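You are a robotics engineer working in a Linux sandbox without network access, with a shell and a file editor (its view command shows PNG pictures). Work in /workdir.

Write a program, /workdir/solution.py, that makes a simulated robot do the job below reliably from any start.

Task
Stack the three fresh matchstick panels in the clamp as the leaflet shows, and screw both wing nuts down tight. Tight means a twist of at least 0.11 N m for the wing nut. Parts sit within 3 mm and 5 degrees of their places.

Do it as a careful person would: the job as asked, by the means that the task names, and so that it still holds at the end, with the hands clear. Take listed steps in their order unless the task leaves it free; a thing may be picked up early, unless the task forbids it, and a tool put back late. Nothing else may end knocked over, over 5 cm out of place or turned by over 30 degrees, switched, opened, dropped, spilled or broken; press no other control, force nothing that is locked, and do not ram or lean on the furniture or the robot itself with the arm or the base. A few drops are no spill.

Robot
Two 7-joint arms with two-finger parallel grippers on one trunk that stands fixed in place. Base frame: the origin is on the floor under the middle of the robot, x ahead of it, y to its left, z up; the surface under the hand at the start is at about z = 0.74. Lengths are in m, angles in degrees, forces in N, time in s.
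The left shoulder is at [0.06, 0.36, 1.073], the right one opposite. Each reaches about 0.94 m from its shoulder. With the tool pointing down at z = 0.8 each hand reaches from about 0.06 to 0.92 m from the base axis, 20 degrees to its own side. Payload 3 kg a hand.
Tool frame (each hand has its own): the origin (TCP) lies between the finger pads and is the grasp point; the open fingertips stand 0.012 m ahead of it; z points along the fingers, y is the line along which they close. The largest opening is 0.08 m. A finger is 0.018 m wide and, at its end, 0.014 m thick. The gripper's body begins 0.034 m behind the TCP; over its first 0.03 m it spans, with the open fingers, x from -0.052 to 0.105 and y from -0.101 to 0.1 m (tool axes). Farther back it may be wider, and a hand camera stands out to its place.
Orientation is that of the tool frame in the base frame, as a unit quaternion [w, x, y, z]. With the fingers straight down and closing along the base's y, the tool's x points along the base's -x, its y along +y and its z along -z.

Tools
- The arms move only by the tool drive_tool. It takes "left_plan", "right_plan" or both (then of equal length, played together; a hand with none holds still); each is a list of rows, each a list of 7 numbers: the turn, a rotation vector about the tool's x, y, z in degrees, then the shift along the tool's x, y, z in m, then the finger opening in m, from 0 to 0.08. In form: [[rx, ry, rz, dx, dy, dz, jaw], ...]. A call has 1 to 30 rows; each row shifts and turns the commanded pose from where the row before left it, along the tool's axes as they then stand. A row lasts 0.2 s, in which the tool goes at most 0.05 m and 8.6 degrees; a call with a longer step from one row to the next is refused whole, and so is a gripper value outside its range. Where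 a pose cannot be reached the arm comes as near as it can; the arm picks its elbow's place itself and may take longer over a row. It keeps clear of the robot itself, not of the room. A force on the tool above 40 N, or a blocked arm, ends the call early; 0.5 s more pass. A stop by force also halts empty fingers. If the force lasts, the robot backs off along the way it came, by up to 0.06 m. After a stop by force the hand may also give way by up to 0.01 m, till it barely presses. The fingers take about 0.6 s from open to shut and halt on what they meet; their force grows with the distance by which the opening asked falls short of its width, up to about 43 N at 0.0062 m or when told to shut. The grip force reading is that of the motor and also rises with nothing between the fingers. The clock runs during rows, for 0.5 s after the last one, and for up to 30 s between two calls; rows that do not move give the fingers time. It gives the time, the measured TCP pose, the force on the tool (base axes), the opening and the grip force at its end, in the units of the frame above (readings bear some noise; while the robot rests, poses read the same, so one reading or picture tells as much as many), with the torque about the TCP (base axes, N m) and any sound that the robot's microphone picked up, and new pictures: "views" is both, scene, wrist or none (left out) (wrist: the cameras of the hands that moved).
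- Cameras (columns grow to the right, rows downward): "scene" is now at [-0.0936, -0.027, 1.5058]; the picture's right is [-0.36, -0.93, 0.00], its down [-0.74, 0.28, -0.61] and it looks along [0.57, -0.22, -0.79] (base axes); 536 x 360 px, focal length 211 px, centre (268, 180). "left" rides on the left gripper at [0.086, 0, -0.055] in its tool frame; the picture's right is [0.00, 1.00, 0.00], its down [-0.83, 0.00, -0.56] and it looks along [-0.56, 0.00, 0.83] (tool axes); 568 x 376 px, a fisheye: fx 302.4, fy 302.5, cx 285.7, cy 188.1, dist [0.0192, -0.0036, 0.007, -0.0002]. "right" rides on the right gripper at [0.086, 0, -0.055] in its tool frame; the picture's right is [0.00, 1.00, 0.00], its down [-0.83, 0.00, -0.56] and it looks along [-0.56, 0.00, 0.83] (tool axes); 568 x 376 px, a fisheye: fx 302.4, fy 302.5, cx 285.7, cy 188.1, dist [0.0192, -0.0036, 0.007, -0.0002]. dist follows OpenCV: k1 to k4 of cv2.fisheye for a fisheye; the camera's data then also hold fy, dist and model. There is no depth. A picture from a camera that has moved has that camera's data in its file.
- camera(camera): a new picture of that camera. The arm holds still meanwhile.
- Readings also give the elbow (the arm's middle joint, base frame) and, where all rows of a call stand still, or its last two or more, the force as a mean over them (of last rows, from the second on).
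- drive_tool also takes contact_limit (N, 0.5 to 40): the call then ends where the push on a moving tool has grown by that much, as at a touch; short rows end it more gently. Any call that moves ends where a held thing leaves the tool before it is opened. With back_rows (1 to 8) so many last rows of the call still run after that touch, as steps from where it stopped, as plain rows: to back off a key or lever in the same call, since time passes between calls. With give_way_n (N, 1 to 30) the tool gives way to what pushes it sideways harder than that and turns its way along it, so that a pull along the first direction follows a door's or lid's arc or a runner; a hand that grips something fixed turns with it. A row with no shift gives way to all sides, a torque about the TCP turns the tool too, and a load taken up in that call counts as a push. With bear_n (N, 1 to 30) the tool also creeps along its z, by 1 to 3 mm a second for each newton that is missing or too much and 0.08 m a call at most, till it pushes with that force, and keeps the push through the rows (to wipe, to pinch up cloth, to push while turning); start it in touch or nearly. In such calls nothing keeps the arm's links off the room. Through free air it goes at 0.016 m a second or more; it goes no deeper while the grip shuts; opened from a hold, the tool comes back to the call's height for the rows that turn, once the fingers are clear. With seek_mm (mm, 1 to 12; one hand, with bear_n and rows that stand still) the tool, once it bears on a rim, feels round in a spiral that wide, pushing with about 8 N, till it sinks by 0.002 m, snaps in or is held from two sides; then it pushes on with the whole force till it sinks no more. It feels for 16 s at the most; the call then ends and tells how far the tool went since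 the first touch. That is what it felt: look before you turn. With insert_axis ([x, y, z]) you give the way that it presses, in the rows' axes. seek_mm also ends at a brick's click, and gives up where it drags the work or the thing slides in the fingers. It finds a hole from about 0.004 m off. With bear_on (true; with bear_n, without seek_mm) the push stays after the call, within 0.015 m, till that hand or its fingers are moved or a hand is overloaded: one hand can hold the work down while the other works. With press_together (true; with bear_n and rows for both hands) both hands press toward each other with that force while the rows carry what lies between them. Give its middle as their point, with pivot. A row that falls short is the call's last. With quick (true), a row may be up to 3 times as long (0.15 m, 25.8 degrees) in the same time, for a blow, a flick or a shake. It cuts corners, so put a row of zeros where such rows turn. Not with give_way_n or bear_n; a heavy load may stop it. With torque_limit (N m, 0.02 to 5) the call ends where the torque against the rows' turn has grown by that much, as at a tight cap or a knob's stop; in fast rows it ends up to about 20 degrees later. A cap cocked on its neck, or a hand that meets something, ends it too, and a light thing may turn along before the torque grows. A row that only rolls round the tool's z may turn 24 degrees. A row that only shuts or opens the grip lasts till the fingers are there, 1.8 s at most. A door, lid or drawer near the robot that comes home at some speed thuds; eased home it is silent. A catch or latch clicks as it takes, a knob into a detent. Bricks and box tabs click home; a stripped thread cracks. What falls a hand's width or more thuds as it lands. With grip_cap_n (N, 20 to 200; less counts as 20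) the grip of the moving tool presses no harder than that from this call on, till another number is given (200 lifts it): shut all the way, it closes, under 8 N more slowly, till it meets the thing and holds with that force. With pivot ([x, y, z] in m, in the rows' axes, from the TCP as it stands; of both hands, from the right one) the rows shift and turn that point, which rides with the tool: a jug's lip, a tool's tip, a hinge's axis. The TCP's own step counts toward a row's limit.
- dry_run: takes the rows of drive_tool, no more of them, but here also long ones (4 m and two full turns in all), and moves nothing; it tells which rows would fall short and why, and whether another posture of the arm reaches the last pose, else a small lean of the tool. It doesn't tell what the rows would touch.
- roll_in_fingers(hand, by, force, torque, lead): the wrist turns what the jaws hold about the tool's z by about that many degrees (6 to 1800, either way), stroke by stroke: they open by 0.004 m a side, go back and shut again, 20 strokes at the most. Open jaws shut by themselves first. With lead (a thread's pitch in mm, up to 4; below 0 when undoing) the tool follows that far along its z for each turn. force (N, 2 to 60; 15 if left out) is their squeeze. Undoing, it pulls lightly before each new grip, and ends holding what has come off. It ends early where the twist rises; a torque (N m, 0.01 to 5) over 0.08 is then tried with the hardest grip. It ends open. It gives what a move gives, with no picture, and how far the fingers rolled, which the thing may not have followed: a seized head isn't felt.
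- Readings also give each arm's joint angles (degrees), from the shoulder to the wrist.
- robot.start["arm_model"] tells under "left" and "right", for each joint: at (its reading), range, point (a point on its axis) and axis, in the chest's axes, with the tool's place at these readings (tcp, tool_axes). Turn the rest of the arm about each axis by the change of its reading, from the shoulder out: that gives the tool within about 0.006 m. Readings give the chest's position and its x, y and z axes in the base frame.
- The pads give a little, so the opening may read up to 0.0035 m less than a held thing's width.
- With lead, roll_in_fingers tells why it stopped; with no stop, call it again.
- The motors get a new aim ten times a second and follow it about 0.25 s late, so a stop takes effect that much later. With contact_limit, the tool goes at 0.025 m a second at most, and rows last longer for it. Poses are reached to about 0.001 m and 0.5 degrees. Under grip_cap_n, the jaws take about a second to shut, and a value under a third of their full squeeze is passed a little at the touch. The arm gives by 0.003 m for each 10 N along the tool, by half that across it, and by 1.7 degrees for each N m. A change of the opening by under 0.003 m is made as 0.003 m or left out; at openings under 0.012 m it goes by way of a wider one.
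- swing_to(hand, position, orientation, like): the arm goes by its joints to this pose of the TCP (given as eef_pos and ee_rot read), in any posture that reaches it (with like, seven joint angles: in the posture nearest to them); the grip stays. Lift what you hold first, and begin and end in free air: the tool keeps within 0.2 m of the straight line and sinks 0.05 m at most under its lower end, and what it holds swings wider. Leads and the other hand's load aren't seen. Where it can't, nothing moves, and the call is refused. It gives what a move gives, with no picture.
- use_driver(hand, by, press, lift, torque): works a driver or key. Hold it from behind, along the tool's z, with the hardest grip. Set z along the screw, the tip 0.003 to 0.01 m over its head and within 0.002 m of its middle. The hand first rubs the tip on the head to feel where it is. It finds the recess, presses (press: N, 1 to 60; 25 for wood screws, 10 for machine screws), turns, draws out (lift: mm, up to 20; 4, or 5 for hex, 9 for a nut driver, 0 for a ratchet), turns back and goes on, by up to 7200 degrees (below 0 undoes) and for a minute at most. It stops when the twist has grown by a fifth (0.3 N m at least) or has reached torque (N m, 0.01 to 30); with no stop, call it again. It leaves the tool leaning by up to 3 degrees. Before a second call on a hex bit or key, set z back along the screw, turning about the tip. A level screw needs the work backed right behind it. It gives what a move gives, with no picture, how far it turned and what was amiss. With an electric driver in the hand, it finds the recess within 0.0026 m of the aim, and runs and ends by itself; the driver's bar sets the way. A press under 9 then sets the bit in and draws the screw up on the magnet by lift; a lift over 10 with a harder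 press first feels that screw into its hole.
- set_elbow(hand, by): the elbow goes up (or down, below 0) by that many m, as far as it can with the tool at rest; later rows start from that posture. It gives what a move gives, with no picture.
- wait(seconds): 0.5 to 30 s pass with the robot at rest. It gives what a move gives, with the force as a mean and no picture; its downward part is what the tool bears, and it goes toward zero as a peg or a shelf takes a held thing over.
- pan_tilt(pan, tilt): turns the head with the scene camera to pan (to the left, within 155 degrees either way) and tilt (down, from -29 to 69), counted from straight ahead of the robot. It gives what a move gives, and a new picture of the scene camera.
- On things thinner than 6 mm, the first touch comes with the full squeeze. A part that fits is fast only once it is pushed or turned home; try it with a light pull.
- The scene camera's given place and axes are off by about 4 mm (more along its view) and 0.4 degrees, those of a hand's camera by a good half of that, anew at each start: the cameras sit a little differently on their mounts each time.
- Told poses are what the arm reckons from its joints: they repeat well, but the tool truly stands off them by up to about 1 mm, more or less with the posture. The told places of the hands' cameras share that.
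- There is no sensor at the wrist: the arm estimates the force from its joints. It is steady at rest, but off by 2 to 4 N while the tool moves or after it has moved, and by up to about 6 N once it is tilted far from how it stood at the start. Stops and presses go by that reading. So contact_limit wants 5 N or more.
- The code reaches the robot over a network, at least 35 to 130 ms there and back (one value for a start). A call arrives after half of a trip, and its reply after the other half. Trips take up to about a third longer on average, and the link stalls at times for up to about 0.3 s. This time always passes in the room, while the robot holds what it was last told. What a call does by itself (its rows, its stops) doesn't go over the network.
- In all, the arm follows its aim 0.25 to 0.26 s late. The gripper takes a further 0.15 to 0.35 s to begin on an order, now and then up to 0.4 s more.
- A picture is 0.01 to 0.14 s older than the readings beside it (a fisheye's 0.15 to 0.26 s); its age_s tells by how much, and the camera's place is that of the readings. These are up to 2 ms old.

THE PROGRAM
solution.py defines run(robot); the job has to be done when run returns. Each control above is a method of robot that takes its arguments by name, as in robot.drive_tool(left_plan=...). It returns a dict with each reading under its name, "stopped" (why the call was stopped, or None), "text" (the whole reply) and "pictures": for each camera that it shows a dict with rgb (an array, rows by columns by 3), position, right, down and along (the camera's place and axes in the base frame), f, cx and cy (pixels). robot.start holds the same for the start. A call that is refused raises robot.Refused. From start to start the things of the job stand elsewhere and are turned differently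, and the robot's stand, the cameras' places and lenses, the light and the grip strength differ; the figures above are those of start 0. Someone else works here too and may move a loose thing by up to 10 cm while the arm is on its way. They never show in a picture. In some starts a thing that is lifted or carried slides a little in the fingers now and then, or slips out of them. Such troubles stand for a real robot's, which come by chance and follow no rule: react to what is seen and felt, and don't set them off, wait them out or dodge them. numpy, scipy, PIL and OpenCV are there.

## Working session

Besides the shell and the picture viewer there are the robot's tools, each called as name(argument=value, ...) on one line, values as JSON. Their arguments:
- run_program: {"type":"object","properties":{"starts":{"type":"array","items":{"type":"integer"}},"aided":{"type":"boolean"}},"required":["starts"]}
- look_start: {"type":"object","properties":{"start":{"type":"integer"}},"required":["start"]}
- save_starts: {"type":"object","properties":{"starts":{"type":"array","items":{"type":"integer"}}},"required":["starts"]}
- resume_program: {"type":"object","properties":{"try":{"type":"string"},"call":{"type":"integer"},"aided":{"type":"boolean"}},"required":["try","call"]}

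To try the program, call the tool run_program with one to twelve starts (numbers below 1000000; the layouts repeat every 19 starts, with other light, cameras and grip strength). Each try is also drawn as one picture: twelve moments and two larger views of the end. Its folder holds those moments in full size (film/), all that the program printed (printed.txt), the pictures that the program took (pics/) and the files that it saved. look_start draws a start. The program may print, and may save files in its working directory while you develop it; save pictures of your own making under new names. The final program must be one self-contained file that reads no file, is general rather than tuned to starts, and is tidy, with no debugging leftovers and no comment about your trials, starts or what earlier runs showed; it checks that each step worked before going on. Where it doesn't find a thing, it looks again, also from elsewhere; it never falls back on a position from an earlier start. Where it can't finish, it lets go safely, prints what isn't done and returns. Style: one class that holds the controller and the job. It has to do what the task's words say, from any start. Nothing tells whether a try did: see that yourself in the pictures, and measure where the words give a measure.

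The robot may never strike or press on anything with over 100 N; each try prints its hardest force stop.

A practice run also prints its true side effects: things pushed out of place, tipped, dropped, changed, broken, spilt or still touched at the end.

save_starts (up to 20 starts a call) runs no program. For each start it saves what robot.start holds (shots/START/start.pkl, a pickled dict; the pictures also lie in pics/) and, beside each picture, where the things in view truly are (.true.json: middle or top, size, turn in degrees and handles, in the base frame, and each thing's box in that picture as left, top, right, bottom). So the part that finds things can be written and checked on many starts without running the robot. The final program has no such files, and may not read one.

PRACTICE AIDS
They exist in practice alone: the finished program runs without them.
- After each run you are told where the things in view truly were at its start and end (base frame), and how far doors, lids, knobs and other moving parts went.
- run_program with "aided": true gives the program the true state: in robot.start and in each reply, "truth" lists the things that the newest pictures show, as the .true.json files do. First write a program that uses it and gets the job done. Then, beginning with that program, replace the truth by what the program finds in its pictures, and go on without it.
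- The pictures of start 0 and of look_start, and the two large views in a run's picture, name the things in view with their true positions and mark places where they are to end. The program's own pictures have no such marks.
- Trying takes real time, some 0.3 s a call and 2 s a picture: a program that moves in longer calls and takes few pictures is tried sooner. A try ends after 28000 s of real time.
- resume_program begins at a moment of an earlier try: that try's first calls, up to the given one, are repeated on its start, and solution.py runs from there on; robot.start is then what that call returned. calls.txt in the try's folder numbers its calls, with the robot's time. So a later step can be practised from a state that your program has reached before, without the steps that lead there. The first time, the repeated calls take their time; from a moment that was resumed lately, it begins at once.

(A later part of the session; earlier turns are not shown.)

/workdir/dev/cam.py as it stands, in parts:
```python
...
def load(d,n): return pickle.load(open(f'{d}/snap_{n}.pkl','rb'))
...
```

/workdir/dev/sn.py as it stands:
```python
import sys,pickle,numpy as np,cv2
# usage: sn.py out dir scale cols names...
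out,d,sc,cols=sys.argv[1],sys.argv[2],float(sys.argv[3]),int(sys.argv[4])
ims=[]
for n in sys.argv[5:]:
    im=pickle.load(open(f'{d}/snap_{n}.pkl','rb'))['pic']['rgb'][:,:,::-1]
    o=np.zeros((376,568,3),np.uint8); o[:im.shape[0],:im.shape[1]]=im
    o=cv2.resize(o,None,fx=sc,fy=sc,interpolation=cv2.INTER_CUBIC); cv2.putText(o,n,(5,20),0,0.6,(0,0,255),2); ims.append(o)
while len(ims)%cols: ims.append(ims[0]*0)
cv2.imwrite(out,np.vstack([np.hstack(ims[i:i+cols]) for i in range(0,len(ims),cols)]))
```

run_program(starts=[1,2,3,4,7,8,12,13,14,15,16,17], aided=true)

```text
start 1: the program ran to its end; ended at 89 s after 58 calls; force stops 0; side effects: none; picture: runs/015_start1/film.png
truly, at the start (base frame, m): fresh panel middle [0.664, 0.115, 0.766], turned -90.0 degrees; caul middle [0.584, -0.36, 0.767], turned -90.0 degrees; fresh panel middle [0.574, 0.115, 0.766], turned -90.0 degrees; caul middle [0.494, -0.36, 0.767], turned -90.0 degrees; fresh panel middle [0.484, 0.115, 0.766], turned -90.0 degrees; clamp beam middle [0.726, -0.446, 0.761], turned -135.0 degrees; collar middle [0.509, -0.114, 0.757], turned 174.0 degrees; collar middle [0.717, -0.086, 0.757], turned -157.0 degrees; wing nut middle [0.394, -0.142, 0.748], turned -71.0 degrees; wing nut middle [0.675, -0.189, 0.762], turned 127.0 degrees; clamp bed middle [0.589, -0.12, 0.803], turned -90.0 degrees; clamp kit board middle [0.574, -0.12, 0.751], turned -90.0 degrees; clamp kit leaflet middle [0.88, -0.108, 0.873], turned -86.0 degrees
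truly, at the end (base frame, m): fresh panel middle [0.664, 0.115, 0.766], turned -90.0 degrees; caul middle [0.584, -0.36, 0.767], turned -90.0 degrees; fresh panel middle [0.574, 0.115, 0.766], turned -90.0 degrees; caul middle [0.494, -0.36, 0.767], turned -90.0 degrees; fresh panel middle [0.484, 0.115, 0.766], turned -90.0 degrees; clamp beam middle [0.726, -0.446, 0.761], turned -135.0 degrees; collar middle [0.509, -0.114, 0.757], turned 174.0 degrees; collar middle [0.717, -0.086, 0.757], turned -157.0 degrees; wing nut middle [0.394, -0.142, 0.748], turned -71.0 degrees; wing nut middle [0.675, -0.189, 0.762], turned 127.0 degrees; rubbing cork middle [0.419, -0.682, 0.771], turned -90.0 degrees; burnisher middle [0.489, -0.682, 0.779], turned -90.0 degrees; wax tin middle [0.419, -0.762, 0.76], turned -90.0 degrees; stain bottle middle [0.564, -0.682, 0.778], turned -90.0 degrees; oil bottle middle [0.497, -0.762, 0.775], turned -90.0 degrees; wax brush middle [0.569, -0.762, 0.785], turned -90.0 degrees

start 2: the program ran to its end; ended at 83 s after 58 calls; force stops 0; side effects: none; picture: runs/015_start2/film.png
truly, at the start (base frame, m): fresh panel middle [0.664, 0.165, 0.766], turned -90.0 degrees; caul middle [0.584, -0.31, 0.767], turned -90.0 degrees; fresh panel middle [0.574, 0.165, 0.766], turned -90.0 degrees; caul middle [0.494, -0.31, 0.767], turned -90.0 degrees; fresh panel middle [0.484, 0.165, 0.766], turned -90.0 degrees; clamp beam middle [0.66, -0.303, 0.761], turned -80.0 degrees; collar middle [0.645, 0.263, 0.757], turned -14.0 degrees; collar middle [0.687, 0.053, 0.757], turned -180.0 degrees; wing nut middle [0.439, 0.131, 0.762], turned -94.0 degrees; wing nut middle [0.675, -0.098, 0.762], turned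 -151.0 degrees; clamp bed middle [0.589, -0.07, 0.803], turned -90.0 degrees; clamp kit board middle [0.574, -0.07, 0.751], turned -90.0 degrees; clamp kit leaflet middle [0.874, -0.053, 0.873], turned -98.0 degrees
truly, at the end (base frame, m): fresh panel middle [0.664, 0.165, 0.766], turned -90.0 degrees; caul middle [0.584, -0.31, 0.767], turned -90.0 degrees; fresh panel middle [0.574, 0.165, 0.766], turned -90.0 degrees; caul middle [0.494, -0.31, 0.767], turned -90.0 degrees; fresh panel middle [0.484, 0.165, 0.766], turned -90.0 degrees; clamp beam middle [0.66, -0.303, 0.761], turned -80.0 degrees; collar middle [0.645, 0.263, 0.757], turned -14.0 degrees; collar middle [0.687, 0.053, 0.757], turned -180.0 degrees; wing nut middle [0.439, 0.131, 0.762], turned -94.0 degrees; wing nut middle [0.675, -0.098, 0.762], turned -151.0 degrees; rubbing cork middle [0.419, -0.632, 0.771], turned -90.0 degrees; burnisher middle [0.489, -0.632, 0.779], turned -90.0 degrees; wax tin middle [0.419, -0.712, 0.76], turned -90.0 degrees; oil bottle middle [0.497, -0.712, 0.775], turned -90.0 degrees; stain bottle middle [0.564, -0.632, 0.778], turned -90.0 degrees; wax brush middle [0.569, -0.712, 0.785], turned -90.0 degrees

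start 3: the program ran to its end; ended at 85 s after 58 calls; force stops 0; side effects: none; picture: runs/015_start3/film.png
truly, at the start (base frame, m): fresh panel middle [0.564, 0.065, 0.766], turned -90.0 degrees; caul middle [0.484, -0.41, 0.767], turned -90.0 degrees; fresh panel middle [0.474, 0.065, 0.766], turned -90.0 degrees; caul middle [0.394, -0.41, 0.767], turned -90.0 degrees; fresh panel middle [0.384, 0.065, 0.766], turned -90.0 degrees; clamp beam middle [0.609, -0.502, 0.761], turned -173.0 degrees; collar middle [0.399, -0.218, 0.757], turned -88.0 degrees; collar middle [0.586, -0.119, 0.757], turned -67.0 degrees; wing nut middle [0.438, -0.035, 0.762], turned 130.0 degrees; wing nut middle [0.595, -0.04, 0.762], turned -31.0 degrees; clamp kit leaflet middle [0.759, -0.101, 0.873], turned -92.0 degrees; clamp bed middle [0.489, -0.17, 0.803], turned -90.0 degrees; clamp kit board middle [0.474, -0.17, 0.751], turned -90.0 degrees
truly, at the end (base frame, m): fresh panel middle [0.564, 0.065, 0.766], turned -90.0 degrees; caul middle [0.484, -0.41, 0.767], turned -90.0 degrees; fresh panel middle [0.474, 0.065, 0.766], turned -90.0 degrees; caul middle [0.394, -0.41, 0.767], turned -90.0 degrees; fresh panel middle [0.384, 0.065, 0.766], turned -90.0 degrees; clamp beam middle [0.609, -0.502, 0.761], turned -173.0 degrees; collar middle [0.399, -0.218, 0.757], turned -88.0 degrees; collar middle [0.586, -0.119, 0.757], turned -67.0 degrees; wing nut middle [0.438, -0.035, 0.762], turned 130.0 degrees; wing nut middle [0.595, -0.04, 0.762], turned -31.0 degrees; burnisher middle [0.389, -0.732, 0.779], turned -90.0 degrees; rubbing cork middle [0.319, -0.732, 0.771], turned -90.0 degrees; stain bottle middle [0.464, -0.732,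 0.778], turned -90.0 degrees; oil bottle middle [0.397, -0.812, 0.775], turned -90.0 degrees; wax brush middle [0.469, -0.812, 0.785], turned -90.0 degrees; wax tin middle [0.319, -0.812, 0.76], turned -90.0 degrees

start 4: the program ran to its end; ended at 87 s after 58 calls; force stops 0; side effects: none; picture: runs/015_start4/film.png
truly, at the start (base frame, m): fresh panel middle [0.664, 0.015, 0.766], turned -90.0 degrees; caul middle [0.584, -0.46, 0.767], turned -90.0 degrees; fresh panel middle [0.574, 0.015, 0.766], turned -90.0 degrees; caul middle [0.494, -0.46, 0.767], turned -90.0 degrees; fresh panel middle [0.484, 0.015, 0.766], turned -90.0 degrees; clamp beam middle [0.685, -0.354, 0.761], turned -82.0 degrees; collar middle [0.428, -0.248, 0.757], turned -84.0 degrees; collar middle [0.484, -0.096, 0.757], turned -171.0 degrees; wing nut middle [0.692, -0.154, 0.762], turned -24.0 degrees; wing nut middle [0.439, -0.346, 0.762], turned -61.0 degrees; clamp bed middle [0.589, -0.22, 0.803], turned -90.0 degrees; clamp kit board middle [0.574, -0.22, 0.751], turned -90.0 degrees
truly, at the end (base frame, m): fresh panel middle [0.664, 0.015, 0.766], turned -90.0 degrees; caul middle [0.584, -0.46, 0.767], turned -90.0 degrees; fresh panel middle [0.574, 0.015, 0.766], turned -90.0 degrees; caul middle [0.494, -0.46, 0.767], turned -90.0 degrees; fresh panel middle [0.484, 0.015, 0.766], turned -90.0 degrees; clamp beam middle [0.685, -0.354, 0.761], turned -82.0 degrees; collar middle [0.428, -0.248, 0.757], turned -84.0 degrees; collar middle [0.484, -0.096, 0.757], turned -171.0 degrees; wing nut middle [0.692, -0.154, 0.762], turned -24.0 degrees; wing nut middle [0.439, -0.346, 0.762], turned -61.0 degrees; rubbing cork middle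 [0.419, -0.782, 0.771], turned -90.0 degrees; burnisher middle [0.489, -0.782, 0.779], turned -90.0 degrees; stain bottle middle [0.564, -0.782, 0.778], turned -90.0 degrees; wax tin middle [0.419, -0.862, 0.76], turned -90.0 degrees

start 7: the program ran to its end; ended at 80 s after 58 calls; force stops 0; side effects: none; picture: runs/015_start7/film.png
truly, at the start (base frame, m): fresh panel middle [0.664, 0.165, 0.766], turned -90.0 degrees; caul middle [0.584, -0.31, 0.767], turned -90.0 degrees; fresh panel middle [0.574, 0.165, 0.766], turned -90.0 degrees; caul middle [0.494, -0.31, 0.767], turned -90.0 degrees; fresh panel middle [0.484, 0.165, 0.766], turned -90.0 degrees; clamp beam middle [0.674, -0.31, 0.761], turned -90.0 degrees; collar middle [0.404, 0.206, 0.745], turned -158.0 degrees; collar middle [0.678, 0.016, 0.757], turned 33.0 degrees; wing nut middle [0.683, -0.039, 0.762], turned -155.0 degrees; wing nut middle [0.499, -0.028, 0.762], turned 161.0 degrees; clamp bed middle [0.589, -0.07, 0.803], turned -90.0 degrees; clamp kit board middle [0.574, -0.07, 0.751], turned -90.0 degrees; clamp kit leaflet middle [0.867, -0.008, 0.873], turned -85.0 degrees
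truly, at the end (base frame, m): fresh panel middle [0.664, 0.165, 0.766], turned -90.0 degrees; caul middle [0.584, -0.31, 0.767], turned -90.0 degrees; fresh panel middle [0.574, 0.165, 0.766], turned -90.0 degrees; caul middle [0.494, -0.31, 0.767], turned -90.0 degrees; fresh panel middle [0.484, 0.165, 0.766], turned -90.0 degrees; clamp beam middle [0.674, -0.31, 0.761], turned -90.0 degrees; collar middle [0.404, 0.206, 0.745], turned -158.0 degrees; collar middle [0.678, 0.016, 0.757], turned 33.0 degrees; wing nut middle [0.683, -0.039, 0.762], turned -155.0 degrees; wing nut middle [0.499, -0.028, 0.762], turned 161.0 degrees; rubbing cork middle [0.419, -0.632, 0.771], turned -90.0 degrees; burnisher middle [0.489, -0.632, 0.779], turned -90.0 degrees; wax tin middle [0.419, -0.712, 0.76], turned -90.0 degrees; oil bottle middle [0.497, -0.712, 0.775], turned -90.0 degrees; stain bottle middle [0.564, -0.632, 0.778], turned -90.0 degrees; wax brush middle [0.569, -0.712, 0.785], turned -90.0 degrees

start 8: the program ran to its end; ended at 80 s after 58 calls; force stops 0; side effects: none; picture: runs/015_start8/film.png
truly, at the start (base frame, m): fresh panel middle [0.564, 0.165, 0.766], turned -90.0 degrees; caul middle [0.484, -0.31, 0.767], turned -90.0 degrees; fresh panel middle [0.474, 0.165, 0.766], turned -90.0 degrees; caul middle [0.394, -0.31, 0.767], turned -90.0 degrees; fresh panel middle [0.384, 0.165, 0.766], turned -90.0 degrees; clamp beam middle [0.574, -0.31, 0.761], turned -90.0 degrees; collar middle [0.328, -0.12, 0.757], turned 154.0 degrees; collar middle [0.613, 0.015, 0.757], turned -95.0 degrees; wing nut middle [0.387, -0.035, 0.762], turned 132.0 degrees; wing nut middle [0.435, 0.059, 0.762], turned 121.0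 degrees; clamp kit leaflet middle [0.779, -0.101, 0.873], turned -84.0 degrees; clamp bed middle [0.489, -0.07, 0.803], turned -90.0 degrees; clamp kit board middle [0.474, -0.07, 0.751], turned -90.0 degrees
truly, at the end (base frame, m): fresh panel middle [0.564, 0.165, 0.766], turned -90.0 degrees; caul middle [0.484, -0.31, 0.767], turned -90.0 degrees; fresh panel middle [0.474, 0.165, 0.766], turned -90.0 degrees; caul middle [0.394, -0.31, 0.767], turned -90.0 degrees; fresh panel middle [0.384, 0.165, 0.766], turned -90.0 degrees; clamp beam middle [0.574, -0.31, 0.761], turned -90.0 degrees; collar middle [0.328, -0.12, 0.757], turned 154.0 degrees; collar middle [0.613, 0.015, 0.757], turned -95.0 degrees; wing nut middle [0.387, -0.035, 0.762], turned 132.0 degrees; wing nut middle [0.435, 0.059, 0.762], turned 121.0 degrees; burnisher middle [0.389, -0.632, 0.779], turned -90.0 degrees; rubbing cork middle [0.319, -0.632, 0.771], turned -90.0 degrees; stain bottle middle [0.464, -0.632, 0.778], turned -90.0 degrees; oil bottle middle [0.397, -0.712, 0.775], turned -90.0 degrees; wax brush middle [0.469, -0.712, 0.785], turned -90.0 degrees; wax tin middle [0.319, -0.712, 0.76], turned -90.0 degrees

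start 12: the program ran to its end; ended at 83 s after 58 calls; force stops 0; side effects: none; picture: runs/015_start12/film.png
truly, at the start (base frame, m): fresh panel middle [0.614, 0.065, 0.766], turned -90.0 degrees; caul middle [0.534, -0.41, 0.767], turned -90.0 degrees; fresh panel middle [0.524, 0.065, 0.766], turned -90.0 degrees; caul middle [0.444, -0.41, 0.767], turned -90.0 degrees; fresh panel middle [0.434, 0.065, 0.766], turned -90.0 degrees; clamp beam middle [0.605, -0.466, 0.761], turned 93.0 degrees; collar middle [0.654, -0.178, 0.757], turned -99.0 degrees; collar middle [0.355, -0.344, 0.745], turned 3.0 degrees; wing nut middle [0.359, -0.104, 0.753], turned -151.0 degrees; wing nut middle [0.38, -0.281, 0.762], turned -174.0 degrees; clamp bed middle [0.539, -0.17, 0.803], turned -90.0 degrees; clamp kit board middle [0.524, -0.17, 0.751], turned -90.0 degrees; clamp kit leaflet middle [0.827, -0.185, 0.873], turned -83.0 degrees
truly, at the end (base frame, m): fresh panel middle [0.614, 0.065, 0.766], turned -90.0 degrees; caul middle [0.534, -0.41, 0.767], turned -90.0 degrees; fresh panel middle [0.524, 0.065, 0.766], turned -90.0 degrees; caul middle [0.444, -0.41, 0.767], turned -90.0 degrees; fresh panel middle [0.434, 0.065, 0.766], turned -90.0 degrees; clamp beam middle [0.605, -0.466, 0.761], turned 93.0 degrees; collar middle [0.654, -0.178, 0.757], turned -99.0 degrees; collar middle [0.355, -0.344, 0.745], turned 3.0 degrees; wing nut middle [0.359, -0.104, 0.753], turned -151.0 degrees; wing nut middle [0.38, -0.281, 0.762], turned -174.0 degrees; wax tin middle [0.369, -0.812, 0.76], turned -90.0 degrees; oil bottle middle [0.447, -0.812, 0.775], turned -90.0 degrees; rubbing cork middle [0.369, -0.732, 0.771],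 turned -90.0 degrees; wax brush middle [0.519, -0.812, 0.785], turned -90.0 degrees; burnisher middle [0.439, -0.732, 0.779], turned -90.0 degrees; stain bottle middle [0.514, -0.732, 0.778], turned -90.0 degrees

start 13: the program ran to its end; ended at 85 s after 58 calls; force stops 0; side effects: none; picture: runs/015_start13/film.png
truly, at the start (base frame, m): fresh panel middle [0.664, 0.165, 0.766], turned -90.0 degrees; caul middle [0.584, -0.31, 0.767], turned -90.0 degrees; fresh panel middle [0.574, 0.165, 0.766], turned -90.0 degrees; caul middle [0.494, -0.31, 0.767], turned -90.0 degrees; fresh panel middle [0.484, 0.165, 0.766], turned -90.0 degrees; clamp beam middle [0.674, -0.31, 0.761], turned -90.0 degrees; collar middle [0.747, 0.216, 0.745], turned -74.0 degrees; collar middle [0.437, -0.26, 0.757], turned 133.0 degrees; wing nut middle [0.494, -0.016, 0.762], turned -3.0 degrees; wing nut middle [0.438, -0.214, 0.762], turned -4.0 degrees; clamp bed middle [0.589, -0.07, 0.803], turned -90.0 degrees; clamp kit board middle [0.574, -0.07, 0.751], turned -90.0 degrees; clamp kit leaflet middle [0.877, -0.059, 0.873], turned -91.0 degrees
truly, at the end (base frame, m): fresh panel middle [0.664, 0.165, 0.766], turned -90.0 degrees; caul middle [0.584, -0.31, 0.767], turned -90.0 degrees; fresh panel middle [0.574, 0.165, 0.766], turned -90.0 degrees; caul middle [0.494, -0.31, 0.767], turned -90.0 degrees; fresh panel middle [0.484, 0.165, 0.766], turned -90.0 degrees; clamp beam middle [0.674, -0.31, 0.761], turned -90.0 degrees; collar middle [0.747, 0.216, 0.745], turned -74.0 degrees; collar middle [0.437, -0.26, 0.757], turned 133.0 degrees; wing nut middle [0.494, -0.016, 0.762], turned -3.0 degrees; wing nut middle [0.438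, -0.214, 0.762], turned -4.0 degrees; rubbing cork middle [0.419, -0.632, 0.771], turned -90.0 degrees; burnisher middle [0.489, -0.632, 0.779], turned -90.0 degrees; wax tin middle [0.419, -0.712, 0.76], turned -90.0 degrees; oil bottle middle [0.497, -0.712, 0.775], turned -90.0 degrees; stain bottle middle [0.564, -0.632, 0.778], turned -90.0 degrees; wax brush middle [0.569, -0.712, 0.785], turned -90.0 degrees

start 14: the program ran to its end; ended at 83 s after 58 calls; force stops 0; side effects: none; picture: runs/015_start14/film.png
truly, at the start (base frame, m): fresh panel middle [0.564, 0.115, 0.766], turned -90.0 degrees; caul middle [0.484, -0.36, 0.767], turned -90.0 degrees; fresh panel middle [0.474, 0.115, 0.766], turned -90.0 degrees; caul middle [0.394, -0.36, 0.767], turned -90.0 degrees; fresh panel middle [0.384, 0.115, 0.766], turned -90.0 degrees; clamp beam middle [0.629, -0.416, 0.76], turned -8.0 degrees; collar middle [0.312, 0.157, 0.745], turned -47.0 degrees; collar middle [0.609, -0.11, 0.757], turned 137.0 degrees; wing nut middle [0.588, -0.181, 0.762], turned -2.0 degrees; wing nut middle [0.61, -0.053, 0.762], turned 130.0 degrees; clamp kit leaflet middle [0.782, -0.12, 0.873], turned -100.0 degrees; clamp bed middle [0.489, -0.12, 0.803], turned -90.0 degrees; clamp kit board middle [0.474, -0.12, 0.751], turned -90.0 degrees
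truly, at the end (base frame, m): fresh panel middle [0.564, 0.115, 0.766], turned -90.0 degrees; caul middle [0.484, -0.36, 0.767], turned -90.0 degrees; fresh panel middle [0.474, 0.115, 0.766], turned -90.0 degrees; caul middle [0.394, -0.36, 0.767], turned -90.0 degrees; fresh panel middle [0.384, 0.115, 0.766], turned -90.0 degrees; clamp beam middle [0.629, -0.416, 0.76], turned -8.0 degrees; collar middle [0.312, 0.157, 0.745], turned -47.0 degrees; collar middle [0.609, -0.11, 0.757], turned 137.0 degrees; wing nut middle [0.588, -0.181, 0.762], turned -2.0 degrees; wing nut middle [0.61, -0.053, 0.762], turned 130.0 degrees; burnisher middle [0.389, -0.682, 0.779], turned -90.0 degrees; rubbing cork middle [0.319, -0.682, 0.771], turned -90.0 degrees; stain bottle middle [0.464, -0.682, 0.778], turned -90.0 degrees; oil bottle middle [0.397, -0.762, 0.775], turned -90.0 degrees; wax brush middle [0.469, -0.762, 0.785], turned -90.0 degrees; wax tin middle [0.319, -0.762, 0.76], turned -90.0 degrees

start 15: the program ran to its end; ended at 82 s after 58 calls; force stops 0; side effects: none; picture: runs/015_start15/film.png
truly, at the start (base frame, m): fresh panel middle [0.664, 0.115, 0.766], turned -90.0 degrees; caul middle [0.584, -0.36, 0.767], turned -90.0 degrees; fresh panel middle [0.574, 0.115, 0.766], turned -90.0 degrees; caul middle [0.494, -0.36, 0.767], turned -90.0 degrees; fresh panel middle [0.484, 0.115, 0.766], turned -90.0 degrees; clamp beam middle [0.708, -0.446, 0.761], turned -60.0 degrees; collar middle [0.402, -0.181, 0.745], turned -23.0 degrees; collar middle [0.476, -0.205, 0.757], turned 101.0 degrees; wing nut middle [0.431, -0.314, 0.762], turned -32.0 degrees; wing nut middle [0.672, -0.03, 0.762], turned -105.0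 degrees; clamp bed middle [0.589, -0.12, 0.803], turned -90.0 degrees; clamp kit board middle [0.574, -0.12, 0.751], turned -90.0 degrees; clamp kit leaflet middle [0.861, -0.088, 0.873], turned -86.0 degrees
truly, at the end (base frame, m): fresh panel middle [0.664, 0.115, 0.766], turned -90.0 degrees; caul middle [0.584, -0.36, 0.767], turned -90.0 degrees; fresh panel middle [0.574, 0.115, 0.766], turned -90.0 degrees; caul middle [0.494, -0.36, 0.767], turned -90.0 degrees; fresh panel middle [0.484, 0.115, 0.766], turned -90.0 degrees; clamp beam middle [0.708, -0.446, 0.761], turned -60.0 degrees; collar middle [0.402, -0.181, 0.745], turned -23.0 degrees; collar middle [0.476, -0.205, 0.757], turned 101.0 degrees; wing nut middle [0.431, -0.314, 0.762], turned -32.0 degrees; wing nut middle [0.672, -0.03, 0.762], turned -105.0 degrees; rubbing cork middle [0.419, -0.682, 0.771], turned -90.0 degrees; burnisher middle [0.489, -0.682, 0.779], turned -90.0 degrees; wax tin middle [0.419, -0.762, 0.76], turned -90.0 degrees; stain bottle middle [0.564, -0.682, 0.778], turned -90.0 degrees; oil bottle middle [0.497, -0.762, 0.775], turned -90.0 degrees; wax brush middle [0.569, -0.762, 0.785], turned -90.0 degrees

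start 16: the program ran to its end; ended at 86 s after 58 calls; force stops 0; side effects: none; picture: runs/015_start16/film.png
truly, at the start (base frame, m): fresh panel middle [0.664, 0.165, 0.766], turned -90.0 degrees; caul middle [0.584, -0.31, 0.767], turned -90.0 degrees; fresh panel middle [0.574, 0.165, 0.766], turned -90.0 degrees; caul middle [0.494, -0.31, 0.767], turned -90.0 degrees; fresh panel middle [0.484, 0.165, 0.766], turned -90.0 degrees; clamp beam middle [0.674, -0.31, 0.761], turned -90.0 degrees; collar middle [0.45, -0.026, 0.757], turned -153.0 degrees; collar middle [0.696, -0.104, 0.757], turned 104.0 degrees; wing nut middle [0.438, -0.278, 0.762], turned 80.0 degrees; wing nut middle [0.454, 0.04, 0.762], turned -4.0 degrees; clamp bed middle [0.589, -0.07, 0.803], turned -90.0 degrees; clamp kit board middle [0.574, -0.07, 0.751], turned -90.0 degrees
truly, at the end (base frame, m): fresh panel middle [0.664, 0.165, 0.766], turned -90.0 degrees; caul middle [0.584, -0.31, 0.767], turned -90.0 degrees; fresh panel middle [0.574, 0.165, 0.766], turned -90.0 degrees; caul middle [0.494, -0.31, 0.767], turned -90.0 degrees; fresh panel middle [0.484, 0.165, 0.766], turned -90.0 degrees; clamp beam middle [0.674, -0.31, 0.761], turned -90.0 degrees; collar middle [0.45, -0.026, 0.757], turned -153.0 degrees; collar middle [0.696, -0.104, 0.757], turned 104.0 degrees; wing nut middle [0.438, -0.278, 0.762], turned 80.0 degrees; wing nut middle [0.454, 0.04, 0.762], turned -4.0 degrees; rubbing cork middle [0.419, -0.632, 0.771], turned -90.0 degrees; burnisher middle [0.489, -0.632, 0.779], turned -90.0 degrees; wax tin middle [0.419, -0.712, 0.76], turned -90.0 degrees; oil bottle middle [0.497, -0.712, 0.775], turned -90.0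 degrees; stain bottle middle [0.564, -0.632, 0.778], turned -90.0 degrees; wax brush middle [0.569, -0.712, 0.785], turned -90.0 degrees

start 17: the program ran to its end; ended at 83 s after 58 calls; force stops 0; side effects: none; picture: runs/015_start17/film.png
truly, at the start (base frame, m): fresh panel middle [0.564, 0.015, 0.766], turned -90.0 degrees; caul middle [0.484, -0.46, 0.767], turned -90.0 degrees; fresh panel middle [0.474, 0.015, 0.766], turned -90.0 degrees; caul middle [0.394, -0.46, 0.767], turned -90.0 degrees; fresh panel middle [0.384, 0.015, 0.766], turned -90.0 degrees; clamp beam middle [0.597, -0.463, 0.761], turned -105.0 degrees; collar middle [0.568, -0.324, 0.757], turned -18.0 degrees; collar middle [0.312, -0.325, 0.745], turned 168.0 degrees; wing nut middle [0.352, -0.211, 0.762], turned 38.0 degrees; wing nut middle [0.394, -0.121, 0.762], turned 59.0 degrees; clamp bed middle [0.489, -0.22, 0.803], turned -90.0 degrees; clamp kit board middle [0.474, -0.22, 0.751], turned -90.0 degrees; clamp kit leaflet middle [0.772, -0.237, 0.873], turned -94.0 degrees
truly, at the end (base frame, m): fresh panel middle [0.564, 0.015, 0.766], turned -90.0 degrees; caul middle [0.484, -0.46, 0.767], turned -90.0 degrees; fresh panel middle [0.474, 0.015, 0.766], turned -90.0 degrees; caul middle [0.394, -0.46, 0.767], turned -90.0 degrees; fresh panel middle [0.384, 0.015, 0.766], turned -90.0 degrees; clamp beam middle [0.597, -0.463, 0.761], turned -105.0 degrees; collar middle [0.568, -0.324, 0.757], turned -18.0 degrees; collar middle [0.312, -0.325, 0.745], turned 168.0 degrees; wing nut middle [0.352, -0.211, 0.762], turned 38.0 degrees; wing nut middle [0.394, -0.121, 0.762], turned 59.0 degrees; burnisher middle [0.389, -0.782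, 0.779], turned -90.0 degrees; rubbing cork middle [0.319, -0.782, 0.771], turned -90.0 degrees; stain bottle middle [0.464, -0.782, 0.778], turned -90.0 degrees; wax brush middle [0.469, -0.862, 0.785], turned -90.0 degrees; oil bottle middle [0.397, -0.862, 0.775], turned -90.0 degrees; wax tin middle [0.319, -0.862, 0.76], turned -90.0 degrees
```

```bash
cd /workdir && mkdir -p data && for s in 0 5 6 9 10 11; do cp runs/014_start$s/data.pkl data/$s.pkl; done; for s in 1 2 3 4 7 8 12 13 14 15 16 17; do cp runs/015_start$s/data.pkl data/$s.pkl; done; du -sh data runs; df -h . | tail -1
cat > dev/dv.py <<'E'
import sys,pickle,numpy as np,cv2
# dv.py out start scale cols idx...
out,s,sc,cols=sys.argv[1],sys.argv[2],float(sys.argv[3]),int(sys.argv[4])
d=pickle.load(open(f'data/{s}.pkl','rb'))['views']
ims=[]
for n in sys.argv[5:]:
    v=d[int(n)]
    o=cv2.resize(v['pic']['rgb'][:,:,::-1],None,fx=sc,fy=sc,interpolation=cv2.INTER_CUBIC); cv2.putText(o,n+v['tag']+v['hand'],(5,20),0,0.6,(0,0,255),2); ims.append(o)
while len(ims)%cols: ims.append(ims[0]*0)
cv2.imwrite(out,np.vstack([np.hstack(ims[i:i+cols]) for i in range(0,len(ims),cols)]))
E
python dev/dv.py dev/a.png 1 1 3 0 1 2 3 4 5 6 7 8; python - <<'E'
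import pickle
d=pickle.load(open('/workdir/data/1.pkl','rb'))['views']
print([(i,v['tag'],v['hand'][0]) for i,v in enumerate(d)])
E
```

```text
298M	data
664M	runs
/dev/vda        252G  2.4G   79G   3% /
[(0, 'survey', 'r'), (1, 'survey', 'r'), (2, 'survey', 'r'), (3, 'survey', 'r'), (4, 'survey', 'l'), (5, 'survey', 'l'), (6, 'bed', 'l'), (7, 'bed', 'l'), (8, 'bed', 'l'), (9, 'slabs', 'l'), (10, 'bed', 'r'), (11, 'bed', 'r'), (12, 'bed', 'r'), (13, 'near clamp beam', 'r'), (14, 'near clamp beam', 'r'), (15, 'near collar', 'r'), (16, 'near collar', 'r'), (17, 'near collar', 'r'), (18, 'near collar', 'r'), (19, 'near wing nut', 'r'), (20, 'near wing nut', 'r'), (21, 'near wing nut', 'r'), (22, 'near wing nut', 'r'), (23, 'slabs', 'r')]
```

View /workdir/dev/a.png

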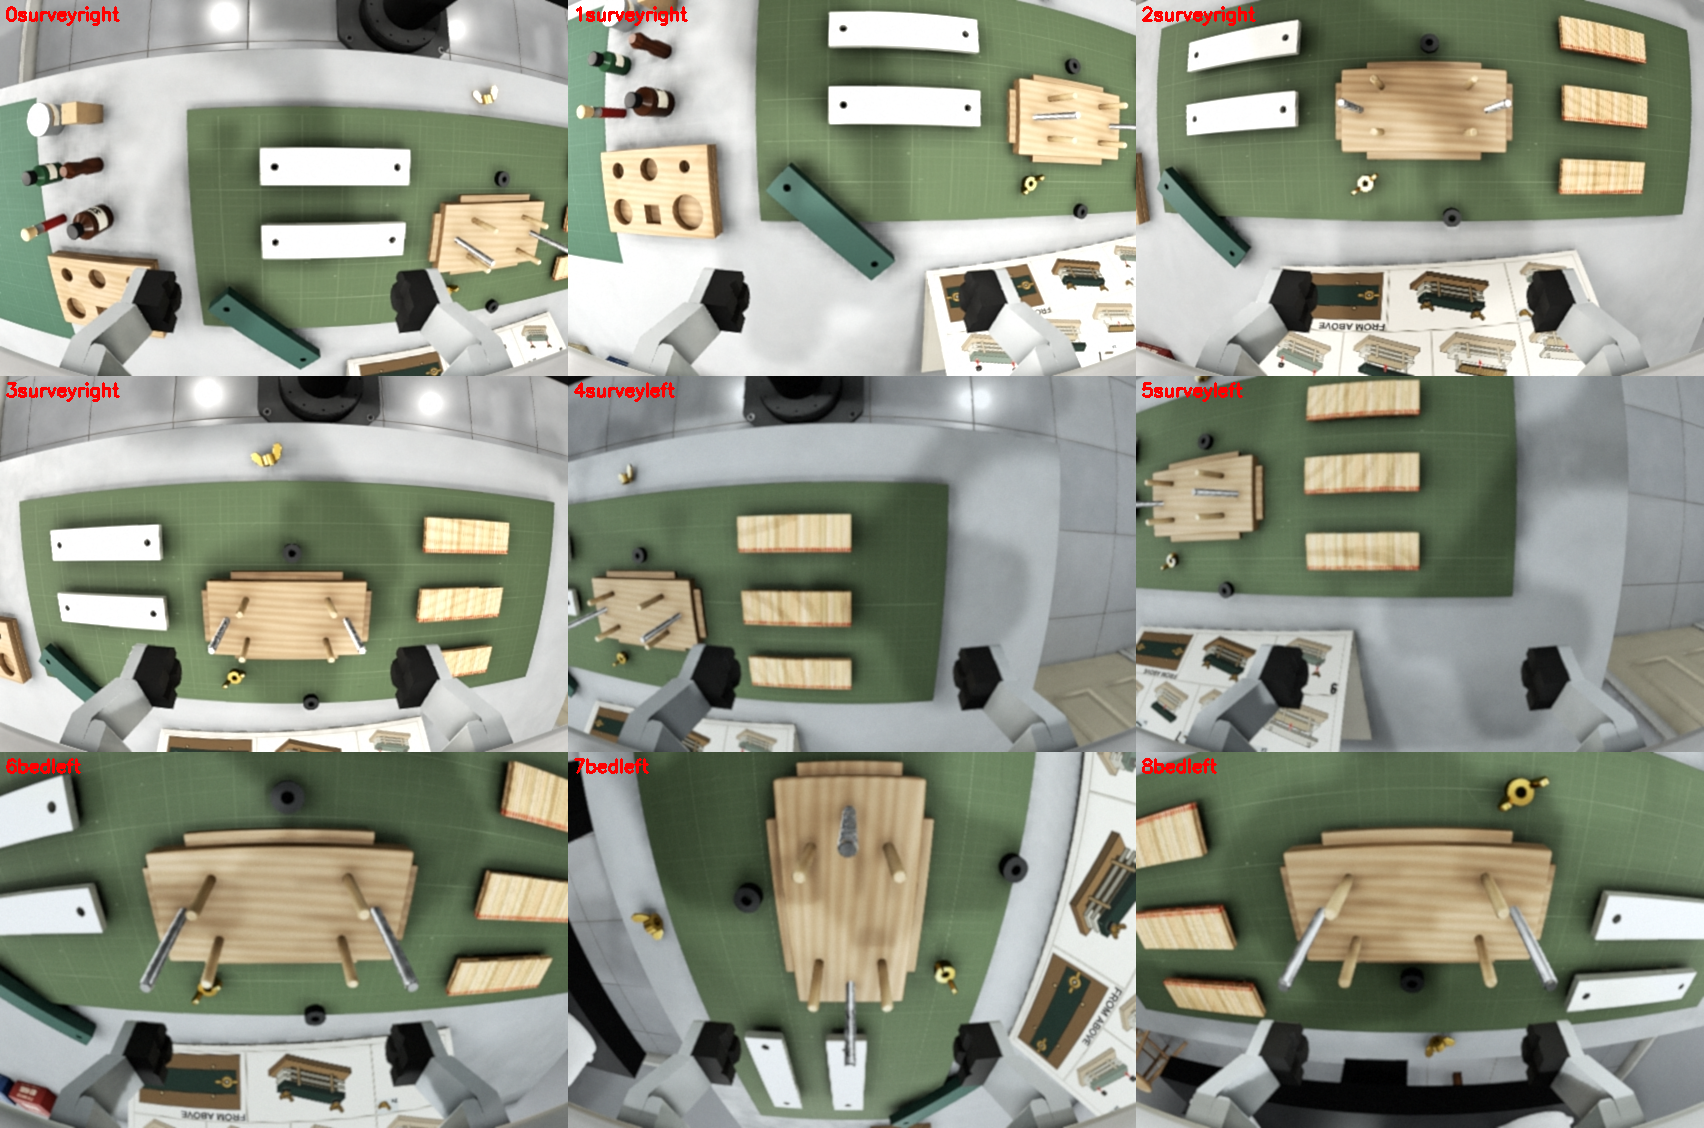

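```bash
cd /workdir && python dev/sn.py dev/a.png runs/004_start0 1.4 2 nut nut2 nuttop nut2top && python dev/sn.py dev/b.png runs/008_start0 1 3 pre0 held0 over0 after0 npre nheld nover pre1 held1; ls runs/008_start0 runs/007_start0 | head -60
```

```text
runs/007_start0:
calls.txt
film
film.png
pics
printed.txt
snap_after0.pkl
snap_after1.pkl
snap_after2.pkl
snap_after3.pkl
snap_after4.pkl
snap_after5.pkl
snap_down0.pkl
snap_down1.pkl
snap_down2.pkl
snap_down3.pkl
snap_down4.pkl
snap_down5.pkl
snap_held0.pkl
snap_held1.pkl
snap_held2.pkl
snap_held3.pkl
snap_held4.pkl
snap_held5.pkl
snap_over0.pkl
snap_over1.pkl
snap_over2.pkl
snap_over3.pkl
snap_over4.pkl
snap_over5.pkl
solution.py

runs/008_start0:
calls.txt
film
film.png
pics
printed.txt
snap_after0.pkl
snap_after1.pkl
snap_held0.pkl
snap_held1.pkl
snap_nheld.pkl
snap_nover.pkl
snap_npre.pkl
snap_over0.pkl
snap_over1.pkl
snap_pre0.pkl
snap_pre1.pkl
solution.py
```

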